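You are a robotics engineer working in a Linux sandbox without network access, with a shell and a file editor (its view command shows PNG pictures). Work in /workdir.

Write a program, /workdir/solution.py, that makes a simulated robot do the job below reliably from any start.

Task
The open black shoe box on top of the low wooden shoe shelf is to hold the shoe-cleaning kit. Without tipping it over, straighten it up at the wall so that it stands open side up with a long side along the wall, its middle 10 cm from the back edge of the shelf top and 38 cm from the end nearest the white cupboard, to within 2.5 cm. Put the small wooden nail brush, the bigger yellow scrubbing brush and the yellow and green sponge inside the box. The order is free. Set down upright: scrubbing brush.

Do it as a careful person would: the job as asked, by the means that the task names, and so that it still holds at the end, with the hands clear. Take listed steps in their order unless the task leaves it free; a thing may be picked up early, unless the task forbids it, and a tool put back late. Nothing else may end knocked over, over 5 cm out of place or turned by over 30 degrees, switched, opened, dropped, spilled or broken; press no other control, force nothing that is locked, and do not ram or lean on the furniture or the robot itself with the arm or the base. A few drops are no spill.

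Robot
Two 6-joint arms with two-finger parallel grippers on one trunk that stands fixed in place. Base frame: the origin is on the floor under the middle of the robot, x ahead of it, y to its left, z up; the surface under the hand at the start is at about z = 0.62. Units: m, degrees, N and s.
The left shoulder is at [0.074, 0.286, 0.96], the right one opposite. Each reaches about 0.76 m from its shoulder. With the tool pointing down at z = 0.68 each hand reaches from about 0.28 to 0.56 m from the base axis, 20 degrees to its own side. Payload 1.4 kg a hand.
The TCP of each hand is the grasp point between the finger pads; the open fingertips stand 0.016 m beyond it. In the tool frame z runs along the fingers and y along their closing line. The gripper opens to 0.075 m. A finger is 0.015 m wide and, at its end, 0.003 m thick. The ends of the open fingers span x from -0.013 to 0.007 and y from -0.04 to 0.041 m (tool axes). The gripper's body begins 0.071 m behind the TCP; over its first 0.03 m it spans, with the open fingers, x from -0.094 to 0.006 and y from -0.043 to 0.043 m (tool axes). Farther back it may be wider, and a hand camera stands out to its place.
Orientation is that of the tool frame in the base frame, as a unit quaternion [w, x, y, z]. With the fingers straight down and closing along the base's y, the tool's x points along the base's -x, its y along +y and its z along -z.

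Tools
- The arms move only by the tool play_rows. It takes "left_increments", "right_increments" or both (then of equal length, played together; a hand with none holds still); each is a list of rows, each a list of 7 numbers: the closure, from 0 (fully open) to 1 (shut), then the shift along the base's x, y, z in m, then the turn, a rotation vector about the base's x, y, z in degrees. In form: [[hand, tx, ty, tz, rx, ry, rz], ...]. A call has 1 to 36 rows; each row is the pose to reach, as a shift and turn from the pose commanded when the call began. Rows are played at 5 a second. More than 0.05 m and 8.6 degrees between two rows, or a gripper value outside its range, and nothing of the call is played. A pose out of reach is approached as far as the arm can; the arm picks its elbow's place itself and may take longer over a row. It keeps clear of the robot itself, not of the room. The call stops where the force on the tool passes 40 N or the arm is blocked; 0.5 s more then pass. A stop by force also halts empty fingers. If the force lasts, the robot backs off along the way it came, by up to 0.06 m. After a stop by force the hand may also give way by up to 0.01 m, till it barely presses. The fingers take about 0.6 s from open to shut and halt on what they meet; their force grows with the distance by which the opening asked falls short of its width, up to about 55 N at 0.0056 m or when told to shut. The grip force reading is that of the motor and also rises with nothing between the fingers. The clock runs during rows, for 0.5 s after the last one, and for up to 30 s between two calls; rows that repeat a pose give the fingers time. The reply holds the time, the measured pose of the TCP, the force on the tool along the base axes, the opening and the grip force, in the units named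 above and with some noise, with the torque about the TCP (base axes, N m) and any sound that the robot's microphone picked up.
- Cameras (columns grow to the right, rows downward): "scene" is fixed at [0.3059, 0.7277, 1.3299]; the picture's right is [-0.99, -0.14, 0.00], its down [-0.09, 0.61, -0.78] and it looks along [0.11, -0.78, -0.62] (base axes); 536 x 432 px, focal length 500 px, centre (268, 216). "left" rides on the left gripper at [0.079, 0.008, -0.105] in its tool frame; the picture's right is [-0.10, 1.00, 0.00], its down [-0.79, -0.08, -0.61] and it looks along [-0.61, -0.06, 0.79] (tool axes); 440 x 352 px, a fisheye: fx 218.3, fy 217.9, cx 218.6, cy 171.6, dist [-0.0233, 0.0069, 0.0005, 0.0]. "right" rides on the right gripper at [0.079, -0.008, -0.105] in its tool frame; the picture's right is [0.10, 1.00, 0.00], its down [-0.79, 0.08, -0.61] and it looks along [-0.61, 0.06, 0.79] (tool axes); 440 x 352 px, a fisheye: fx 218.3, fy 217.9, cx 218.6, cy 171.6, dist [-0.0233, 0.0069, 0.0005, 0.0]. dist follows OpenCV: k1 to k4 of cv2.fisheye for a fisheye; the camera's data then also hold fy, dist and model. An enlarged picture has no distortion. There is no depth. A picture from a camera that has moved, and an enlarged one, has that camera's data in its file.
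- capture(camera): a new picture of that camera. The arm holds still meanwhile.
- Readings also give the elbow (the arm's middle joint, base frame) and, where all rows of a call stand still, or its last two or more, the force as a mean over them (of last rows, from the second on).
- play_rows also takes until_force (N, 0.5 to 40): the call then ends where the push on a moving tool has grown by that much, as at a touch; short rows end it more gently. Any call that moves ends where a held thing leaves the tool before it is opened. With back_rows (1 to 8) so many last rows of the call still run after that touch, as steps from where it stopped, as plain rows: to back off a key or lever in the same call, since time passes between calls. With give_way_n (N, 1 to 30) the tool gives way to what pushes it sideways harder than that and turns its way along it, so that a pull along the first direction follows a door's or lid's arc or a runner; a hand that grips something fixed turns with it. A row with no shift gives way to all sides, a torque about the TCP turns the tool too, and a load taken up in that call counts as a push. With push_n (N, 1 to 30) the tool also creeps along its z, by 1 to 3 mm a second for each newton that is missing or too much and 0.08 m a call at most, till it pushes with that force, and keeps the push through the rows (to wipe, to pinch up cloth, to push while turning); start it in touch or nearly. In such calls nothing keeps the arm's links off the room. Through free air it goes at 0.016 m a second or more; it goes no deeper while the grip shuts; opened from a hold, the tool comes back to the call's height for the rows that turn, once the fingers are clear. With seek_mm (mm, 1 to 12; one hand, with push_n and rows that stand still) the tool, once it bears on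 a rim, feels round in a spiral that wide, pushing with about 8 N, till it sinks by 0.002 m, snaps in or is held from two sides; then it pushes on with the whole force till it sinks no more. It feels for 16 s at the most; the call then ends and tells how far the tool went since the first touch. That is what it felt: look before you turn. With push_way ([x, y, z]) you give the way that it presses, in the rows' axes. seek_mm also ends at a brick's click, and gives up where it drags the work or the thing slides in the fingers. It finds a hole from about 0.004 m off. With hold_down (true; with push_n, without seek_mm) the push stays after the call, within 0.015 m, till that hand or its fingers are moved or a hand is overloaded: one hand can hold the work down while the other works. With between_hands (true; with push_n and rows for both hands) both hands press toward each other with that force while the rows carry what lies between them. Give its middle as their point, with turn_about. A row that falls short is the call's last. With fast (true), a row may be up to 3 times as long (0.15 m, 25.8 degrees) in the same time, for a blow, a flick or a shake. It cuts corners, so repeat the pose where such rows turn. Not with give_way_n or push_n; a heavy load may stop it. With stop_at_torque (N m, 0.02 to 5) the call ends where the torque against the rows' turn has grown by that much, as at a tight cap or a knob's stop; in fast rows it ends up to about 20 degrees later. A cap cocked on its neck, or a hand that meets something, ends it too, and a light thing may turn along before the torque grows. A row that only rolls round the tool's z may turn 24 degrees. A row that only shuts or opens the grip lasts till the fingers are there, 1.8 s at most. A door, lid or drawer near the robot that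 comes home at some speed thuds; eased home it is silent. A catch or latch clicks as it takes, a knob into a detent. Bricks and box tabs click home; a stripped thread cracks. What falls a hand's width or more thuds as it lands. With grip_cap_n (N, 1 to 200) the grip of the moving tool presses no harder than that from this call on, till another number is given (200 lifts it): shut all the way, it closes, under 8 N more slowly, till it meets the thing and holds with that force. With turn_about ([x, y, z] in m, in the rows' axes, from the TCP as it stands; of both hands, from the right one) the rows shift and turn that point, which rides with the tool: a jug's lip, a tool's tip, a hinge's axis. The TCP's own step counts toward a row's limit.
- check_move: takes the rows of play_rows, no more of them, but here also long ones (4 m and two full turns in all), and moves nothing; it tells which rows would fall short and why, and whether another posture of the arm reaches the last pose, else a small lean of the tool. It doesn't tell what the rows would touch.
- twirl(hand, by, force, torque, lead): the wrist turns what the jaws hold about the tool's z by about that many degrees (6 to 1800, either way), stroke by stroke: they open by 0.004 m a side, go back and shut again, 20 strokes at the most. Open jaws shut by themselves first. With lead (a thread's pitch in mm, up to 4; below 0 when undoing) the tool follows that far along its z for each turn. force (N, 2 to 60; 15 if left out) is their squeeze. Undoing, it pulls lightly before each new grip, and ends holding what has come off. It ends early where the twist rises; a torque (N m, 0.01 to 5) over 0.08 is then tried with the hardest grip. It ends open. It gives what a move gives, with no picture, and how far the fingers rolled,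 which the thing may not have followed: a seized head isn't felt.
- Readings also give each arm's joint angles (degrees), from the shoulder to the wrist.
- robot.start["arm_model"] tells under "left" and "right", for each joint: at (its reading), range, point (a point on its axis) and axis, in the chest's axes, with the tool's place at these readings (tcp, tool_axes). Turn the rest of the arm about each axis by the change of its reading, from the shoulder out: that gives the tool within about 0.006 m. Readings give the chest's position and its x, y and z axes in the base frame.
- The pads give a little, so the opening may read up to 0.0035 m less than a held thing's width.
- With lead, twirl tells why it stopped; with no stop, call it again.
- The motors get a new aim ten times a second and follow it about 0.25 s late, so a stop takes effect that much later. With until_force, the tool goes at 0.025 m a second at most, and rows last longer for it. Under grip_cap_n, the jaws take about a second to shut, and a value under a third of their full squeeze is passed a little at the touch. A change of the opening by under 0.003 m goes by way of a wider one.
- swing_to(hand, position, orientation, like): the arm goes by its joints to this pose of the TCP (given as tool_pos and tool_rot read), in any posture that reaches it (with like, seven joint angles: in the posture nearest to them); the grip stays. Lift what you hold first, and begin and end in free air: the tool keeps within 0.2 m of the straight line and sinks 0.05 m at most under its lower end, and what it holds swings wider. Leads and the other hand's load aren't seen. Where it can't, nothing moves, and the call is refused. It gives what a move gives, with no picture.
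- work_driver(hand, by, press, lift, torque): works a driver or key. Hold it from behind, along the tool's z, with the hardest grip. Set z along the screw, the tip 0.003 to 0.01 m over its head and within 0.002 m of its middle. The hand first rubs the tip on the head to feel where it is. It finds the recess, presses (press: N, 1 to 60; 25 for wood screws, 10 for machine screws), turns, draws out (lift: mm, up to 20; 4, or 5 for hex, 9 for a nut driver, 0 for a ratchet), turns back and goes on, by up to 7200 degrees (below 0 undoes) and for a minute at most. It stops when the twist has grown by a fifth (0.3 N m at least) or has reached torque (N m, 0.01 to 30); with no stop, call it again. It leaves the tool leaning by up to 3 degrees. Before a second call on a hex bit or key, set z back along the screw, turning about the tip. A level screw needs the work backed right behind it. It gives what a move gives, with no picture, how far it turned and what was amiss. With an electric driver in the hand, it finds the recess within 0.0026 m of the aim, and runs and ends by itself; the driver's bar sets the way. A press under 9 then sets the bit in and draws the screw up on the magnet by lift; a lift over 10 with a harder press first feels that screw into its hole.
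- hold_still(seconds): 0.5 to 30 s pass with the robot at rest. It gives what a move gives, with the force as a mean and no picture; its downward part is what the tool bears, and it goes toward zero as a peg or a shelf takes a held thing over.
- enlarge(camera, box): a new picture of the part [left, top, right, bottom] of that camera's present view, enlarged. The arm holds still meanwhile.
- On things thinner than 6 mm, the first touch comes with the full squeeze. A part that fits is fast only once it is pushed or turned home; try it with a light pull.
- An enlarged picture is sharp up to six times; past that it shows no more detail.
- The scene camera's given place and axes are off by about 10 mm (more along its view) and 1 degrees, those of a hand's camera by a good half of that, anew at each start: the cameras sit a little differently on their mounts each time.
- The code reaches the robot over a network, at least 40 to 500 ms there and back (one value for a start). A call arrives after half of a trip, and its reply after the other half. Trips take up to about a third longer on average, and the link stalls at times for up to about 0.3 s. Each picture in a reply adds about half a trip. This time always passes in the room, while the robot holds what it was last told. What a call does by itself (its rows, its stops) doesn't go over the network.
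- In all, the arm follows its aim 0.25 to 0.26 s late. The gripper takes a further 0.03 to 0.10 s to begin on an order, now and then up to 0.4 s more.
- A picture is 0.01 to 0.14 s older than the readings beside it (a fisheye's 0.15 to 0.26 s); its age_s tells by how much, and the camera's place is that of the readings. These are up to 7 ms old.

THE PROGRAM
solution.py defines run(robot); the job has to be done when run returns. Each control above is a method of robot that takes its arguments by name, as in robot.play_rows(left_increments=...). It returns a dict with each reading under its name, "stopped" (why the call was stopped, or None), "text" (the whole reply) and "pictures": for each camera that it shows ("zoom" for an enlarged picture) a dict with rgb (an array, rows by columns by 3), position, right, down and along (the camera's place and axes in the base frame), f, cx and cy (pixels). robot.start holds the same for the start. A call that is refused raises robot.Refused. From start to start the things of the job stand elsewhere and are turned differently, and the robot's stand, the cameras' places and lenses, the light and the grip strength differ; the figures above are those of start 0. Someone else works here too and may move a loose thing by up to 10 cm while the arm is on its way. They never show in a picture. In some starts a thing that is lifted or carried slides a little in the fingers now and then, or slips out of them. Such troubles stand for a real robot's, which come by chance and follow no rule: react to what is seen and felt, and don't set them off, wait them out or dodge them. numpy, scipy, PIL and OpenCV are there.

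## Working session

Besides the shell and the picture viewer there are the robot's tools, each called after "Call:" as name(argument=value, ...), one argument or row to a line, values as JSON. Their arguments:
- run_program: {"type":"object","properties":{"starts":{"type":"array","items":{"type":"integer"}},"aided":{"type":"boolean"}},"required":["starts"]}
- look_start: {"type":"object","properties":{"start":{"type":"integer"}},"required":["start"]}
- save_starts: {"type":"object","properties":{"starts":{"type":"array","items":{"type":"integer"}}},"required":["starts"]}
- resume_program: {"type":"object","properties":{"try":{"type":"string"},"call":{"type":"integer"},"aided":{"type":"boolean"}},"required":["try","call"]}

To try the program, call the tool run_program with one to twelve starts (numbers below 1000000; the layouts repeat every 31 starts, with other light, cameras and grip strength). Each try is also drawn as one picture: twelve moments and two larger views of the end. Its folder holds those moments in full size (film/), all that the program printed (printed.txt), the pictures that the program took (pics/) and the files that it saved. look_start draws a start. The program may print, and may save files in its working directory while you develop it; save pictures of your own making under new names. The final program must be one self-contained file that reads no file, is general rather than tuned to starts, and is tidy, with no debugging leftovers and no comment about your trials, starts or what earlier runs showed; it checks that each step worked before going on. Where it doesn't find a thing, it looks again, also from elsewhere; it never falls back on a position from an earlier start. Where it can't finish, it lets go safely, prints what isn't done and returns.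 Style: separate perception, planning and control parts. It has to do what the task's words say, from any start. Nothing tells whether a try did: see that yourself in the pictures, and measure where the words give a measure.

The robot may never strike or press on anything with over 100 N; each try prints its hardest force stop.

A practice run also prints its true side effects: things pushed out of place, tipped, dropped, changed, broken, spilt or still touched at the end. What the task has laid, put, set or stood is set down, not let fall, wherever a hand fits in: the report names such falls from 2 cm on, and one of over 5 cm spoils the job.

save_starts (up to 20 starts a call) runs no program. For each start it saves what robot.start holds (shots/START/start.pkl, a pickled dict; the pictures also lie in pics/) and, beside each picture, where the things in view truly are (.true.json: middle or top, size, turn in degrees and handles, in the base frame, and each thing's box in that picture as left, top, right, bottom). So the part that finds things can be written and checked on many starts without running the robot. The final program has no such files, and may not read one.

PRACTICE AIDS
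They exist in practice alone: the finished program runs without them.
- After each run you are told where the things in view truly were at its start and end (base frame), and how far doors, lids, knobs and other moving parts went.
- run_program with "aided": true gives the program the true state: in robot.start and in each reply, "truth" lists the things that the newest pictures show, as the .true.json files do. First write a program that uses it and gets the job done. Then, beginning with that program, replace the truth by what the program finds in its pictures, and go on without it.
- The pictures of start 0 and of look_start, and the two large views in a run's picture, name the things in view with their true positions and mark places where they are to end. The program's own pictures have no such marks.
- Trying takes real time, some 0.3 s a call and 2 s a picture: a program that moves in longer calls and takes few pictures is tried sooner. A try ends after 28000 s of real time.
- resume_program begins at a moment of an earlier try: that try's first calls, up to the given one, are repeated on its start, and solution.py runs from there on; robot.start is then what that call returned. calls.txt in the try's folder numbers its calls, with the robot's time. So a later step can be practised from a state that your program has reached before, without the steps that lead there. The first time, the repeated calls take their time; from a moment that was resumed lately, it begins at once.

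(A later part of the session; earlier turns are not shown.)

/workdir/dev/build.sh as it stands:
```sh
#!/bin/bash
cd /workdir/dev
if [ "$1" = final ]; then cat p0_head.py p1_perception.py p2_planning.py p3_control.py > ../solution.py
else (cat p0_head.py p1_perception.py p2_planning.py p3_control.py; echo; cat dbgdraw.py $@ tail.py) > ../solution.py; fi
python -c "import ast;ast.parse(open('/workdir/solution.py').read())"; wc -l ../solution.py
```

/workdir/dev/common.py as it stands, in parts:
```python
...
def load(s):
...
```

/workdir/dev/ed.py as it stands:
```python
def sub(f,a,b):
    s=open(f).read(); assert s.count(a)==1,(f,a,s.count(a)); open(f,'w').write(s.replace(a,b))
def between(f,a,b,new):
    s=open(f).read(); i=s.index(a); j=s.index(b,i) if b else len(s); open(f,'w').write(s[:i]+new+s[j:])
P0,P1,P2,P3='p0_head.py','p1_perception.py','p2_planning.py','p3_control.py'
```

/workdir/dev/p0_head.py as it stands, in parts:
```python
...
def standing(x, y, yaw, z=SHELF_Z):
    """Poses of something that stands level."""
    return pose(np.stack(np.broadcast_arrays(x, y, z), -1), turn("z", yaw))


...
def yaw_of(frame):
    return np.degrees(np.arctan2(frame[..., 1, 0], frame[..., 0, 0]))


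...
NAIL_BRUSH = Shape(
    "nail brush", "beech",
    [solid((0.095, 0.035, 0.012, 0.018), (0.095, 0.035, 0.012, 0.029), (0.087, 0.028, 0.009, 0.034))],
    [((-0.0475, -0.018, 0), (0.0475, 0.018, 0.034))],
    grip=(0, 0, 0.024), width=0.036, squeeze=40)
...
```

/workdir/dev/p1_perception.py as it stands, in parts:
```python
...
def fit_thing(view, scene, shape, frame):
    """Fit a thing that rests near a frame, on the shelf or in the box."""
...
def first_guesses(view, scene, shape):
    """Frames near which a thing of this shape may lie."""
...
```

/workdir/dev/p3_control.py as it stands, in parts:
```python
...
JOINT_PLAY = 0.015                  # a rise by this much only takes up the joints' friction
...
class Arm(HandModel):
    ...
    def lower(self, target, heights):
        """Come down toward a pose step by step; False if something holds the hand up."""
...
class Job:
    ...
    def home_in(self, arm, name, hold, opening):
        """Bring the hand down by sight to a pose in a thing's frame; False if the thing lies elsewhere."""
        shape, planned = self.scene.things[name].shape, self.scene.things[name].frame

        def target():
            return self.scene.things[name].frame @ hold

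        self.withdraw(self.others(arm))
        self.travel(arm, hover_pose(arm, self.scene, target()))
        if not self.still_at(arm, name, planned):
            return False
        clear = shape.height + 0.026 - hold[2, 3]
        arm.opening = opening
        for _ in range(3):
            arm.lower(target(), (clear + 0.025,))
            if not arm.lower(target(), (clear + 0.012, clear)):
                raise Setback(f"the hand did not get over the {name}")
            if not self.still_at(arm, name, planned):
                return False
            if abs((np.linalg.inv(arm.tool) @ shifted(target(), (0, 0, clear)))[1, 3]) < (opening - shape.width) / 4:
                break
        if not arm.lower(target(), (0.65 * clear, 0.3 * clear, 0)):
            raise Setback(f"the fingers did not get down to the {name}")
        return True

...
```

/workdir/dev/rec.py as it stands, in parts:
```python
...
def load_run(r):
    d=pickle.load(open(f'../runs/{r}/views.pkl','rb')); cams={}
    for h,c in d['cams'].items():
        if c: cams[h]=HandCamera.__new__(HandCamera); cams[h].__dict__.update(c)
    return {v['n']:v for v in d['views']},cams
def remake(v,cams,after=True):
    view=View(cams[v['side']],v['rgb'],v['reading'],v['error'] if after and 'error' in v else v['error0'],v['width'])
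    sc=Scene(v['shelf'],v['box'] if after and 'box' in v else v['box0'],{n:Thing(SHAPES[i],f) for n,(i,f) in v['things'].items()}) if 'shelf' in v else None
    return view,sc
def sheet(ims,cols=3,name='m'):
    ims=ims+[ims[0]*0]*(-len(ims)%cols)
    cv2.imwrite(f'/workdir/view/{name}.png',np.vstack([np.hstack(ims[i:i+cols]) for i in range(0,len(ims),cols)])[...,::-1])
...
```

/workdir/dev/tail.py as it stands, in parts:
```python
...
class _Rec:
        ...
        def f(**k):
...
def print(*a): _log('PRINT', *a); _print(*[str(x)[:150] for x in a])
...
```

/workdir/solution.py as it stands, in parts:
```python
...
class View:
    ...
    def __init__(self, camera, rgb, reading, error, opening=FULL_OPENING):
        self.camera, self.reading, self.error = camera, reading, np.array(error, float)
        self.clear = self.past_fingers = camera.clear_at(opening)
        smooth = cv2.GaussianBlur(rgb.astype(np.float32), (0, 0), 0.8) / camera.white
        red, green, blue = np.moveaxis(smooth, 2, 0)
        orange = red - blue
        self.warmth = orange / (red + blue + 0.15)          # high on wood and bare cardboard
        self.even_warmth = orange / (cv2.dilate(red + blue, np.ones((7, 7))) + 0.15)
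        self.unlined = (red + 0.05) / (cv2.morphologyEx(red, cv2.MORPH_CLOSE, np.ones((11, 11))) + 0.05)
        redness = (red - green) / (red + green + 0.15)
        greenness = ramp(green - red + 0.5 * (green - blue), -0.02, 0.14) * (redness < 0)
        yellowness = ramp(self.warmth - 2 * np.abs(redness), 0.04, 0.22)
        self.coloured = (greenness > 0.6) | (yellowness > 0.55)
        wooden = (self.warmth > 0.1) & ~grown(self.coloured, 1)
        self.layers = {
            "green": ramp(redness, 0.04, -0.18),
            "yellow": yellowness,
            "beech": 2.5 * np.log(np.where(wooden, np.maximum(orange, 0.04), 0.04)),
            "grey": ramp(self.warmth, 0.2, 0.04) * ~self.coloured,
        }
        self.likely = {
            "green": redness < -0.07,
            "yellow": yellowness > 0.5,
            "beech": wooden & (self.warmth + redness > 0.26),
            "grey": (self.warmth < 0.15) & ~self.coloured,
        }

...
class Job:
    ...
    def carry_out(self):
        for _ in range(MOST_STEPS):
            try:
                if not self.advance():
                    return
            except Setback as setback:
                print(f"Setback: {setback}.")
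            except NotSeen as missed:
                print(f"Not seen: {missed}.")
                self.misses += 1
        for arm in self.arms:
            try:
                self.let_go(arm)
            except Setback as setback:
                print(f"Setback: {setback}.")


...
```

```bash
cd /workdir/dev; python - <<'E'
from ed import *
sub(P3,'''        for _ in range(3):
            arm.lower(target(), (clear + 0.025,))
''','''        for attempt in range(3):
            arm.lower(target(), (clear + 0.025 + JOINT_PLAY * bool(attempt),))
''')
E
S=1.2 python rec.py 034_start164 50 57; python - <<'E'
from rec import *
V,cams=load_run('034_start164'); view,sc=remake(V[50],cams); t=V[50]['truth']['nail brush']
print(t['centre'],t['yaw'],[(np.round(f[:2,3],3),round(float(yaw_of(f))),round(float(fit_thing(view,sc,NAIL_BRUSH,f).score),2)) for f in list(first_guesses(view,sc,NAIL_BRUSH))+[standing(*t['centre'][:2],t['yaw'])]])
E
```

```text
[0.518, -0.248, 0.637] -58.0 [(array([ 0.52, -0.25]), 120, 0.58), (array([ 0.52, -0.2 ]), 60, 0.22), (array([ 0.53, -0.16]), 110, 0.13), (array([ 0.52, -0.25]), -58, 0.64)]
```

View /workdir/view/m.png

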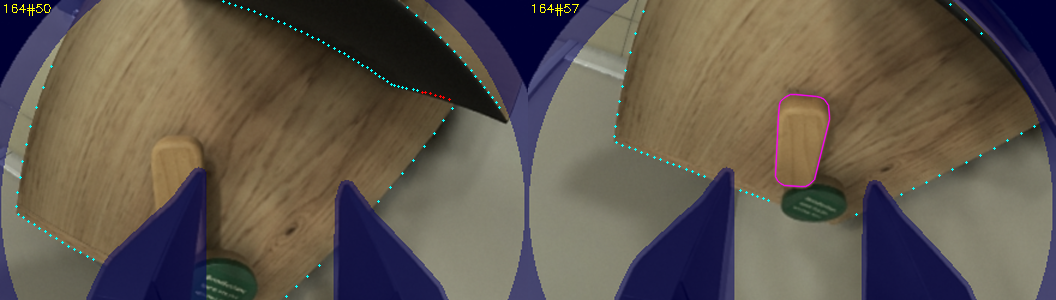

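```bash
cd /workdir/dev; mkdir -p old/v34; cp p?_*.py old/v34/; ./build.sh final; cd ..; awk 'length>120{print FILENAME": "FNR": "length}' solution.py; python -m pyflakes solution.py 2>&1 | head; python - <<'E'
import ast,re,collections
src=open('solution.py').read(); tree=ast.parse(src)
names=collections.Counter(re.findall(r'[A-Za-z_]\w*',src))
defs=set()
for n in ast.walk(tree):
    if isinstance(n,(ast.FunctionDef,ast.ClassDef)): defs.add(n.name)
    if isinstance(n,ast.Name) and isinstance(n.ctx,ast.Store): defs.add(n.id)
    if isinstance(n,ast.Attribute) and isinstance(n.ctx,ast.Store): defs.add(n.attr)
    if isinstance(n,ast.alias): defs.add(n.asname or n.name)
print('used once:',[d for d in defs if names[d]==1])
for f in ast.walk(tree):
    if isinstance(f,ast.FunctionDef):
        loads={n.id for n in ast.walk(f) if isinstance(n,ast.Name) and isinstance(n.ctx,ast.Load)}
        stores={n.id for n in ast.walk(f) if isinstance(n,ast.Name) and isinstance(n.ctx,ast.Store)}|{a.arg for a in f.args.args}
        u=stores-loads-{'_','self'}
        if u: print(f.name,u)
E
grep -n -i -E "truth|open\(|pickle|start [0-9]|trial|debug|TODO|print\(" solution.py; grep -n -B3 -A3 "^# =====" solution.py | sed -n 8,60p | cut -c1-70
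```

```text
1893 ../solution.py
python3.13: No module named pyflakes
used once: ['run', 'past_fingers']
1879:                print(f"Setback: {setback}.")
1881:                print(f"Not seen: {missed}.")
1887:                print(f"Setback: {setback}.")
1893:    print(f"Not done: {'; '.join(job.undone())}." if job.undone() else "Done.")
24-SIDES = {"left": 1, "right": -1}
25-
--
257-        return (np.abs(local[..., :2]) < np.array(BOX_SIZE) / 2).a
258-
259-
260:# ================================================================
261-# Perception
262:# ================================================================
263-
264-class NotSeen(Exception):
265-    """The pictures do not show what was looked for."""
--
882-    return things
883-
884-
885:# ================================================================
886-# Planning
887:# ================================================================
888-
889-FINGERS_DOWN = np.diag([-1.0, 1.0, -1.0])
890-ROBOT_TABLE = Block(pose(), (-0.3, -0.5, 0), (0.175, 0.5, 0.9))   
--
1399-    return best_pose(hand, nearer, tools, 10 * (sight[:, :2] ** 2
1400-
1401-
1402:# ===============================================================
1403-# Control
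1404:# ===============================================================
1405-
1406-ROW_LENGTH, ROW_TURN, ROWS_PER_CALL = 0.035, 7.0, 23
1407-HELD_UP = 0.008                     # a hand that stays this far 
```

```bash
cd /workdir/dev; grep -l past_fingers *.py; python - <<'E'
from ed import *
sub(P1,'self.clear = self.past_fingers = camera','self.clear = camera')
sub(P3,'''            except NotSeen as missed:''','''            except (NotSeen, np.linalg.LinAlgError, cv2.error) as missed:''')
E
./build.sh final; md5sum ../solution.py; cp ../solution.py old/final_a.py
```

```text
p1_perception.py
1893 ../solution.py
ef7549a7dfc44adb6e52f8e1a3c7eaa3  ../solution.py
```

Call:
run_program(
  starts=[20,21,22,23,24,25,26,27,28,29,30],
)

```text
start 20: the program ran to its end; ended at 286 s after 178 calls; force stops 0; side effects: none; picture: runs/035_start20/film.png
truly, at the start (base frame, m): shoe box middle [0.5, 0.066, 0.678], turned 105.0 degrees; shoe shelf top top [0.525, -0.05, 0.62], turned -90.0 degrees; nail brush middle [0.532, -0.19, 0.637], turned -154.0 degrees; shoe box top [0.5, 0.066, 0.624], turned 105.0 degrees; scrubbing brush middle [0.487, 0.289, 0.662], turned 0.0 degrees; sponge middle [0.477, -0.367, 0.636]; shoe dryer door middle [0.482, 0.751, 0.985], turned to 0.0 degrees (shut 0.0, open 110.0); shoe dryer knob middle [0.543, 0.736, 0.829], turned to 0.0 degrees (shut 0.0, open 90.0)
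truly, at the end (base frame, m): shoe box middle [0.583, -0.054, 0.678], turned 91.0 degrees; shoe shelf top top [0.525, -0.05, 0.62], turned -90.0 degrees; nail brush middle [0.556, -0.028, 0.641], turned -88.0 degrees; shoe box top [0.583, -0.054, 0.624], turned 91.0 degrees; scrubbing brush middle [0.634, -0.001, 0.666], turned -90.0 degrees; sponge middle [0.596, -0.143, 0.64]; neutral polish lid middle [0.62, -0.341, 0.639], turned 0.0 degrees; neutral shoe polish tin middle [0.62, -0.341, 0.63], turned 0.0 degrees
truly, parts that move: shoe dryer door turns from 0 (shut) to 110 (open) degrees: 0 at the start, 0 to 0 on the way, 0 at the end; shoe dryer knob turns from 0 (shut) to 90 (open) degrees: 0 at the start, 0 to 0 on the way, 0 at the end; pedal bin lid turns from 0 (shut) to 94 (open) degrees: -0 at the start, -0 to -0 on the way, -0 at the end
Done.

start 21: the program ran to its end; ended at 276 s after 144 calls; force stops 0; side effects: none; picture: runs/035_start21/film.png
truly, at the start (base frame, m): shoe box middle [0.479, 0.003, 0.678], turned 105.0 degrees; shoe shelf top top [0.475, -0.05, 0.62], turned -90.0 degrees; nail brush middle [0.381, -0.279, 0.637], turned 82.0 degrees; shoe box top [0.479, 0.003, 0.624], turned 105.0 degrees; scrubbing brush middle [0.464, 0.264, 0.662], turned 21.0 degrees; sponge middle [0.379, -0.378, 0.636]
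truly, at the end (base frame, m): shoe box middle [0.532, -0.059, 0.678], turned 90.0 degrees; nail brush middle [0.505, -0.026, 0.641], turned 90.0 degrees; shoe box top [0.532, -0.059, 0.624], turned 90.0 degrees; scrubbing brush middle [0.568, -0.003, 0.666], turned -90.0 degrees; sponge middle [0.552, -0.149, 0.64]; neutral polish lid middle [0.533, -0.37, 0.639], turned 0.0 degrees; neutral shoe polish tin middle [0.533, -0.37, 0.63], turned 0.0 degrees
truly, parts that move: pedal bin lid turns from 0 (shut) to 94 (open) degrees: -0 at the start, -0 to -0 on the way, -0 at the end
Done.

start 22: the program ran to its end; ended at 268 s after 143 calls; force stops 0; side effects: none; picture: runs/035_start22/film.png
truly, at the start (base frame, m): shoe box middle [0.463, 0.003, 0.678], turned 105.0 degrees; shoe shelf top top [0.525, -0.05, 0.62], turned -90.0 degrees; nail brush middle [0.501, -0.245, 0.637], turned 109.0 degrees; shoe box top [0.463, 0.003, 0.624], turned 105.0 degrees; scrubbing brush middle [0.532, 0.274, 0.662], turned -13.0 degrees; sponge middle [0.473, -0.379, 0.636]
truly, at the end (base frame, m): shoe box middle [0.581, -0.053, 0.678], turned 91.0 degrees; nail brush middle [0.556, 0.0, 0.641], turned 90.0 degrees; shoe box top [0.581, -0.053, 0.624], turned 91.0 degrees; scrubbing brush middle [0.623, 0.004, 0.666], turned -90.0 degrees; sponge middle [0.568, -0.141, 0.64]; neutral polish lid middle [0.593, -0.37, 0.639], turned 0.0 degrees; neutral shoe polish tin middle [0.593, -0.37, 0.63], turned 0.0 degrees
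truly, parts that move: pedal bin lid turns from 0 (shut) to 94 (open) degrees: -0 at the start, -0 to -0 on the way, -0 at the end
Done.

start 23: the program ran to its end; ended at 270 s after 145 calls; force stops 0; side effects: none; picture: runs/035_start23/film.png
truly, at the start (base frame, m): shoe box middle [0.459, 0.059, 0.678], turned 105.0 degrees; shoe shelf top top [0.525, 0.0, 0.62], turned -90.0 degrees; nail brush middle [0.475, -0.184, 0.637], turned 125.0 degrees; shoe box top [0.459, 0.059, 0.624], turned 105.0 degrees; scrubbing brush middle [0.588, 0.318, 0.662], turned 2.0 degrees; sponge middle [0.42, -0.319, 0.636]; neutral polish lid middle [0.588, -0.32, 0.639], turned 0.0 degrees; neutral shoe polish tin middle [0.588, -0.32, 0.63], turned 0.0 degrees
truly, at the end (base frame, m): shoe box middle [0.583, -0.01, 0.678], turned 89.0 degrees; shoe shelf top top [0.525, 0.0, 0.62], turned -90.0 degrees; nail brush middle [0.551, 0.012, 0.641], turned 105.0 degrees; shoe box top [0.583, -0.01, 0.624], turned 89.0 degrees; scrubbing brush middle [0.627, 0.047, 0.666], turned -91.0 degrees; sponge middle [0.574, -0.102, 0.64]; neutral polish lid middle [0.588, -0.32, 0.639], turned 0.0 degrees; neutral shoe polish tin middle [0.588, -0.32, 0.63], turned 0.0 degrees
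truly, parts that move: pedal bin lid turns from 0 (shut) to 94 (open) degrees: -0 at the start, -0 to -0 on the way, -0 at the end
Done.

start 24: the program ran to its end; ended at 253 s after 160 calls; force stops 0; side effects: none; picture: runs/035_start24/film.png
truly, at the start (base frame, m): shoe box middle [0.468, 0.087, 0.678], turned 105.0 degrees; nail brush middle [0.435, -0.277, 0.637], turned 100.0 degrees; shoe box top [0.468, 0.087, 0.624], turned 105.0 degrees; scrubbing brush middle [0.415, 0.31, 0.662], turned 0.0 degrees; sponge middle [0.302, -0.342, 0.636]; neutral polish lid middle [0.548, -0.32, 0.639], turned 0.0 degrees; neutral shoe polish tin middle [0.548, -0.32, 0.63], turned 0.0 degrees
truly, at the end (base frame, m): shoe box middle [0.483, -0.007, 0.678], turned 90.0 degrees; nail brush middle [0.458, 0.03, 0.641], turned -90.0 degrees; shoe box top [0.483, -0.007, 0.624], turned 90.0 degrees; scrubbing brush middle [0.516, 0.053, 0.666], turned -90.0 degrees; sponge middle [0.469, -0.091, 0.64]; neutral polish lid middle [0.548, -0.32, 0.639], turned 0.0 degrees; neutral shoe polish tin middle [0.548, -0.32, 0.63], turned 0.0 degrees
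truly, parts that move: pedal bin lid turns from 0 (shut) to 94 (open) degrees: -0 at the start, -0 to -0 on the way, -0 at the end
Done.

start 25: the program ran to its end; ended at 279 s after 177 calls; force stops 0; side effects: none; picture: runs/035_start25/film.png
truly, at the start (base frame, m): shoe box middle [0.47, 0.014, 0.678], turned 105.0 degrees; shoe shelf top top [0.475, 0.0, 0.62], turned -90.0 degrees; nail brush middle [0.423, -0.202, 0.637], turned 174.0 degrees; shoe box top [0.47, 0.014, 0.624], turned 105.0 degrees; scrubbing brush middle [0.485, 0.286, 0.662], turned -165.0 degrees; sponge middle [0.424, -0.324, 0.636]; neutral polish lid middle [0.57, -0.339, 0.639], turned 0.0 degrees; neutral shoe polish tin middle [0.57, -0.339, 0.63], turned 0.0 degrees
truly, at the end (base frame, m): shoe box middle [0.532, -0.009, 0.678], turned 89.0 degrees; nail brush middle [0.517, 0.029, 0.641], turned -90.0 degrees; shoe box top [0.532, -0.009, 0.624], turned 89.0 degrees; scrubbing brush middle [0.578, 0.044, 0.666], turned 89.0 degrees; sponge middle [0.543, -0.095, 0.64]; neutral polish lid middle [0.57, -0.339, 0.639], turned 0.0 degrees; neutral shoe polish tin middle [0.57, -0.339, 0.63], turned 0.0 degrees
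truly, parts that move: pedal bin lid turns from 0 (shut) to 94 (open) degrees: -0 at the start, -0 to -0 on the way, -0 at the end
Done.

start 26: the program ran to its end; ended at 260 s after 152 calls; force stops 0; side effects: none; picture: runs/035_start26/film.png
truly, at the start (base frame, m): shoe box middle [0.377, -0.013, 0.678], turned 105.0 degrees; shoe shelf top top [0.425, -0.05, 0.62], turned -90.0 degrees; nail brush middle [0.356, -0.258, 0.637], turned 20.0 degrees; shoe box top [0.377, -0.013, 0.624], turned 105.0 degrees; scrubbing brush middle [0.332, 0.272, 0.662], turned 152.0 degrees; sponge middle [0.381, -0.374, 0.636]; neutral polish lid middle [0.484, -0.37, 0.639], turned 0.0 degrees; neutral shoe polish tin middle [0.484, -0.37, 0.63], turned 0.0 degrees
truly, at the end (base frame, m): shoe box middle [0.478, -0.06, 0.678], turned 89.0 degrees; nail brush middle [0.453, -0.034, 0.641], turned 88.0 degrees; shoe box top [0.478, -0.06, 0.624], turned 89.0 degrees; scrubbing brush middle [0.515, -0.009, 0.666], turned 88.0 degrees; sponge middle [0.476, -0.149, 0.64]; neutral polish lid middle [0.484, -0.37, 0.639], turned 0.0 degrees; neutral shoe polish tin middle [0.484, -0.37, 0.63], turned 0.0 degrees
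truly, parts that move: pedal bin lid turns from 0 (shut) to 94 (open) degrees: -0 at the start, -0 to -0 on the way, -0 at the end
Done.

start 27: the program ran to its end; ended at 301 s after 185 calls; force stops 0; side effects: none; picture: runs/035_start27/film.png
truly, at the start (base frame, m): shoe box middle [0.453, 0.052, 0.678], turned 105.0 degrees; shoe shelf top top [0.475, 0.0, 0.62], turned -90.0 degrees; nail brush middle [0.423, -0.188, 0.637], turned -30.0 degrees; shoe box top [0.453, 0.052, 0.624], turned 105.0 degrees; scrubbing brush middle [0.504, 0.331, 0.662], turned -157.0 degrees; sponge middle [0.353, -0.303, 0.636]
truly, at the end (base frame, m): shoe box middle [0.532, -0.009, 0.678], turned 90.0 degrees; nail brush middle [0.507, 0.026, 0.641], turned 90.0 degrees; shoe box top [0.532, -0.009, 0.624], turned 90.0 degrees; scrubbing brush middle [0.573, 0.042, 0.666], turned 90.0 degrees; sponge middle [0.528, -0.099, 0.64]; neutral polish lid middle [0.537, -0.32, 0.639], turned 0.0 degrees; neutral shoe polish tin middle [0.537, -0.32, 0.63], turned 0.0 degrees
truly, parts that move: pedal bin lid turns from 0 (shut) to 94 (open) degrees: -0 at the start, -0 to -0 on the way, -0 at the end
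Not seen: the box.
Done.

start 28: the program ran to its end; ended at 218 s after 143 calls; force stops 0; side effects: none; picture: runs/035_start28/film.png
truly, at the start (base frame, m): shoe box middle [0.455, -0.015, 0.678], turned 105.0 degrees; shoe shelf top top [0.475, -0.05, 0.62], turned -90.0 degrees; nail brush middle [0.363, -0.229, 0.637], turned 180.0 degrees; shoe box top [0.455, -0.015, 0.624], turned 105.0 degrees; scrubbing brush middle [0.437, 0.274, 0.662], turned 0.0 degrees; sponge middle [0.428, -0.332, 0.636]; neutral polish lid middle [0.57, -0.356, 0.639], turned 0.0 degrees; neutral shoe polish tin middle [0.57, -0.356, 0.63], turned 0.0 degrees
truly, at the end (base frame, m): shoe box middle [0.528, -0.062, 0.678], turned 90.0 degrees; nail brush middle [0.495, 0.008, 0.641], turned -90.0 degrees; shoe box top [0.528, -0.062, 0.624], turned 90.0 degrees; scrubbing brush middle [0.564, -0.003, 0.666], turned -90.0 degrees; sponge middle [0.521, -0.155, 0.64]; neutral polish lid middle [0.57, -0.356, 0.639], turned 0.0 degrees; neutral shoe polish tin middle [0.57, -0.356, 0.63], turned 0.0 degrees
truly, parts that move: pedal bin lid turns from 0 (shut) to 94 (open) degrees: -0 at the start, -0 to -0 on the way, -0 at the end
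Done.

start 29: the program ran to its end; ended at 254 s after 143 calls; force stops 0; side effects: none; picture: runs/035_start29/film.png
truly, at the start (base frame, m): shoe box middle [0.49, -0.049, 0.678], turned 105.0 degrees; shoe shelf top top [0.475, -0.1, 0.62], turned -90.0 degrees; nail brush middle [0.415, -0.287, 0.637], turned -46.0 degrees; shoe box top [0.49, -0.049, 0.624], turned 105.0 degrees; scrubbing brush middle [0.437, 0.215, 0.662], turned 17.0 degrees; sponge middle [0.371, -0.429, 0.636]; neutral polish lid middle [0.542, -0.42, 0.639], turned 0.0 degrees; neutral shoe polish tin middle [0.542, -0.42, 0.63], turned 0.0 degrees
truly, at the end (base frame, m): shoe box middle [0.531, -0.106, 0.678], turned 90.0 degrees; nail brush middle [0.51, -0.083, 0.641], turned 89.0 degrees; shoe box top [0.531, -0.106, 0.624], turned 90.0 degrees; scrubbing brush middle [0.573, -0.044, 0.666], turned -90.0 degrees; sponge middle [0.524, -0.201, 0.64]; neutral polish lid middle [0.542, -0.42, 0.639], turned 0.0 degrees; neutral shoe polish tin middle [0.542, -0.42, 0.63], turned 0.0 degrees
truly, parts that move: shoe dryer door turns from 0 (shut) to 110 (open) degrees: 0 at the start, 0 to 0 on the way, 0 at the end; shoe dryer knob turns from 0 (shut) to 90 (open) degrees: 0 at the start, 0 to 0 on the way, 0 at the end; pedal bin lid turns from 0 (shut) to 94 (open) degrees: -0 at the start, -0 to -0 on the way, -0 at the end
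Done.

start 30: the program ran to its end; ended at 313 s after 159 calls; force stops 0; side effects: none; picture: runs/035_start30/film.png
truly, at the start (base frame, m): shoe box middle [0.517, 0.093, 0.678], turned 105.0 degrees; shoe shelf top top [0.475, 0.0, 0.62], turned -90.0 degrees; nail brush middle [0.441, -0.219, 0.637], turned -176.0 degrees; shoe box top [0.517, 0.093, 0.624], turned 105.0 degrees; scrubbing brush middle [0.379, 0.335, 0.662], turned 164.0 degrees; sponge middle [0.465, -0.301, 0.636]
truly, at the end (base frame, m): shoe box middle [0.535, -0.007, 0.678], turned 89.0 degrees; shoe shelf top top [0.475, 0.0, 0.62], turned -90.0 degrees; nail brush middle [0.511, 0.036, 0.641], turned -90.0 degrees; shoe box top [0.535, -0.007, 0.624], turned 89.0 degrees; scrubbing brush middle [0.57, 0.05, 0.666], turned 89.0 degrees; sponge middle [0.534, -0.092, 0.64]; neutral polish lid middle [0.599, -0.32, 0.639], turned 0.0 degrees; neutral shoe polish tin middle [0.599, -0.32, 0.63], turned 0.0 degrees
truly, parts that move: pedal bin lid turns from 0 (shut) to 94 (open) degrees: -0 at the start, -0 to -0 on the way, -0 at the end
Done.
```

```bash
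cd /workdir; python - <<'E'
import numpy as np, cv2
R={20:((.525,-.05),(.583,-.054,91),(.556,-.028),(.634,-.001),(.596,-.143)),21:((.475,-.05),(.532,-.059,90),(.505,-.026),(.568,-.003),(.552,-.149)),
22:((.525,-.05),(.581,-.053,91),(.556,0),(.623,.004),(.568,-.141)),23:((.525,0),(.583,-.01,89),(.551,.012),(.627,.047),(.574,-.102)),
24:((.425,0),(.483,-.007,90),(.458,.03),(.516,.053),(.469,-.091)),25:((.475,0),(.532,-.009,89),(.517,.029),(.578,.044),(.543,-.095)),
26:((.425,-.05),(.478,-.06,89),(.453,-.034),(.515,-.009),(.476,-.149)),27:((.475,0),(.532,-.009,90),(.507,.026),(.573,.042),(.528,-.099)),
28:((.475,-.05),(.528,-.062,90),(.495,.008),(.564,-.003),(.521,-.155)),29:((.475,-.1),(.531,-.106,90),(.51,-.083),(.573,-.044),(.524,-.201)),30:((.475,0),(.535,-.007,89),(.511,.036),(.57,.05),(.534,-.092))}
ims=[]
for s,(sh,b,*th) in R.items():
    print(s,'from back %.1f cm, from end %.1f cm, off square %d deg; kit max |dx|,|dy| from box middle'%(100*(sh[0]+.155-b[0]),100*(sh[1]+.37-b[1]),abs(b[2]-90)),np.abs(np.array(th)-b[:2]).max(0).round(3))
    im=cv2.resize(cv2.imread(f'runs/035_start{s}/film.png')[600:,710:1210],(375,300),interpolation=cv2.INTER_AREA); cv2.putText(im,str(s),(3,18),0,0.6,(255,255,255),2); ims.append(im)
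ims.append(ims[0]*0)
cv2.imwrite('view/ends.png',np.vstack([np.hstack(ims[i:i+4]) for i in (0,4,8)]))
E
ls runs/035_start24 runs/035_start24/pics | head -12; grep -l "shoe shelf top" runs/035_start24/pics/*.json 2>/dev/null | head -2; cat runs/035_start27/printed.txt; md5sum solution.py
```

```text
20 from back 9.7 cm, from end 37.4 cm, off square 1 deg; kit max |dx|,|dy| from box middle [0.051 0.089]
21 from back 9.8 cm, from end 37.9 cm, off square 0 deg; kit max |dx|,|dy| from box middle [0.036 0.09 ]
22 from back 9.9 cm, from end 37.3 cm, off square 1 deg; kit max |dx|,|dy| from box middle [0.042 0.088]
23 from back 9.7 cm, from end 38.0 cm, off square 1 deg; kit max |dx|,|dy| from box middle [0.044 0.092]
24 from back 9.7 cm, from end 37.7 cm, off square 0 deg; kit max |dx|,|dy| from box middle [0.033 0.084]
25 from back 9.8 cm, from end 37.9 cm, off square 1 deg; kit max |dx|,|dy| from box middle [0.046 0.086]
26 from back 10.2 cm, from end 38.0 cm, off square 1 deg; kit max |dx|,|dy| from box middle [0.037 0.089]
27 from back 9.8 cm, from end 37.9 cm, off square 0 deg; kit max |dx|,|dy| from box middle [0.041 0.09 ]
28 from back 10.2 cm, from end 38.2 cm, off square 0 deg; kit max |dx|,|dy| from box middle [0.036 0.093]
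29 from back 9.9 cm, from end 37.6 cm, off square 0 deg; kit max |dx|,|dy| from box middle [0.042 0.095]
30 from back 9.5 cm, from end 37.7 cm, off square 1 deg; kit max |dx|,|dy| from box middle [0.035 0.085]
runs/035_start24:
calls.txt
film
film.png
pics
printed.txt
solution.py

runs/035_start24/pics:
000_left.json
000_left.png
000_right.json
Not seen: the box.
Done.
ef7549a7dfc44adb6e52f8e1a3c7eaa3  solution.py
```

View /workdir/view/ends.png

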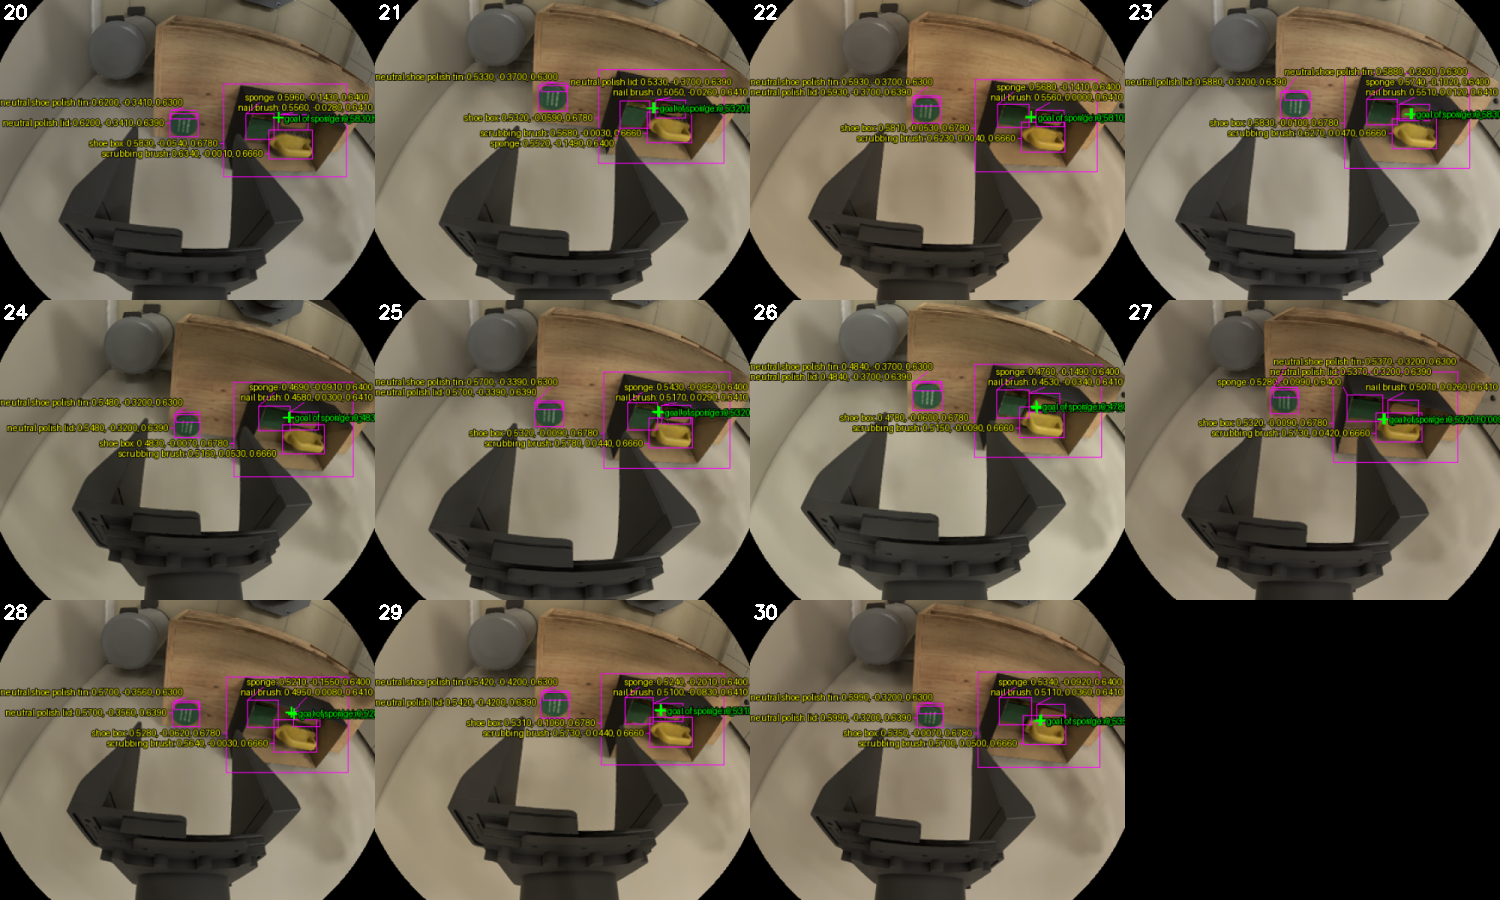

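Call:
save_starts(
  starts=[24,55,86],
)

```text
shots/24: start.pkl, pics/000_scene.true.json, pics/000_right.true.json, pics/000_left.true.json
shots/55: start.pkl, pics/000_scene.true.json, pics/000_right.true.json, pics/000_left.true.json
shots/86: start.pkl, pics/000_scene.true.json, pics/000_right.true.json, pics/000_left.true.json
```

```bash
cd /workdir; python - <<'E'
import json,glob
for f in sorted(glob.glob('shots/24/pics/*.true.json')+glob.glob('shots/55/pics/*.true.json')+glob.glob('shots/86/pics/*.true.json')):
    for t in json.load(open(f))['things']:
        if 'shelf' in t['name']: print(f,t['name'],t.get('top') or t.get('centre'),t['size'])
E
ls runs/035_start24/pics | tail -4
cd dev; python - <<'E'
from rec import *
import json
fs=sorted(glob.glob('../runs/035_start24/pics/*.png'))[-2:]
sheet([cv2.resize(cv2.imread(f)[:260,:,::-1],None,fx=1.3,fy=1.3) for f in fs],2)
E
```

```text
shots/55/pics/000_left.true.json shoe shelf top [0.425, 0.0, 0.62] [0.74, 0.31]
shots/55/pics/000_right.true.json shoe shelf top [0.425, 0.0, 0.62] [0.74, 0.31]
shots/55/pics/000_scene.true.json shoe shelf top [0.425, 0.0, 0.62] [0.74, 0.31]
shots/86/pics/000_left.true.json shoe shelf top [0.425, 0.0, 0.62] [0.74, 0.31]
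shots/86/pics/000_right.true.json shoe shelf top [0.425, 0.0, 0.62] [0.74, 0.31]
shots/86/pics/000_scene.true.json shoe shelf top [0.425, 0.0, 0.62] [0.74, 0.31]
189_left.json
189_left.png
190_right.json
190_right.png
```

View /workdir/view/m.png

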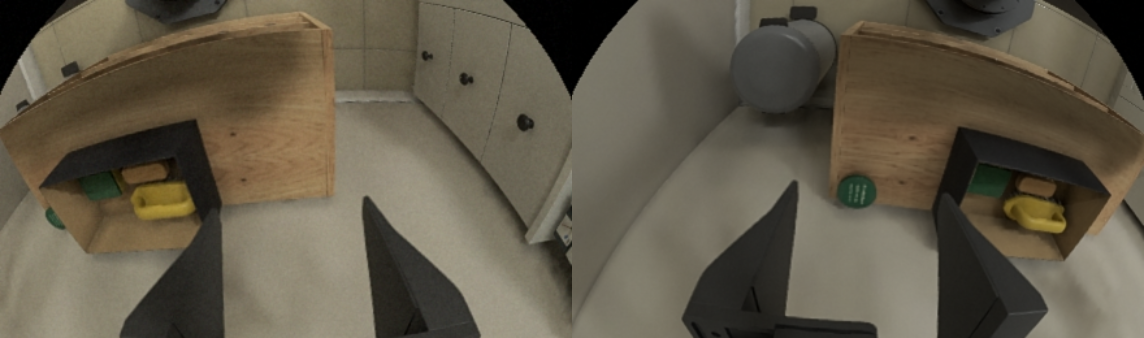

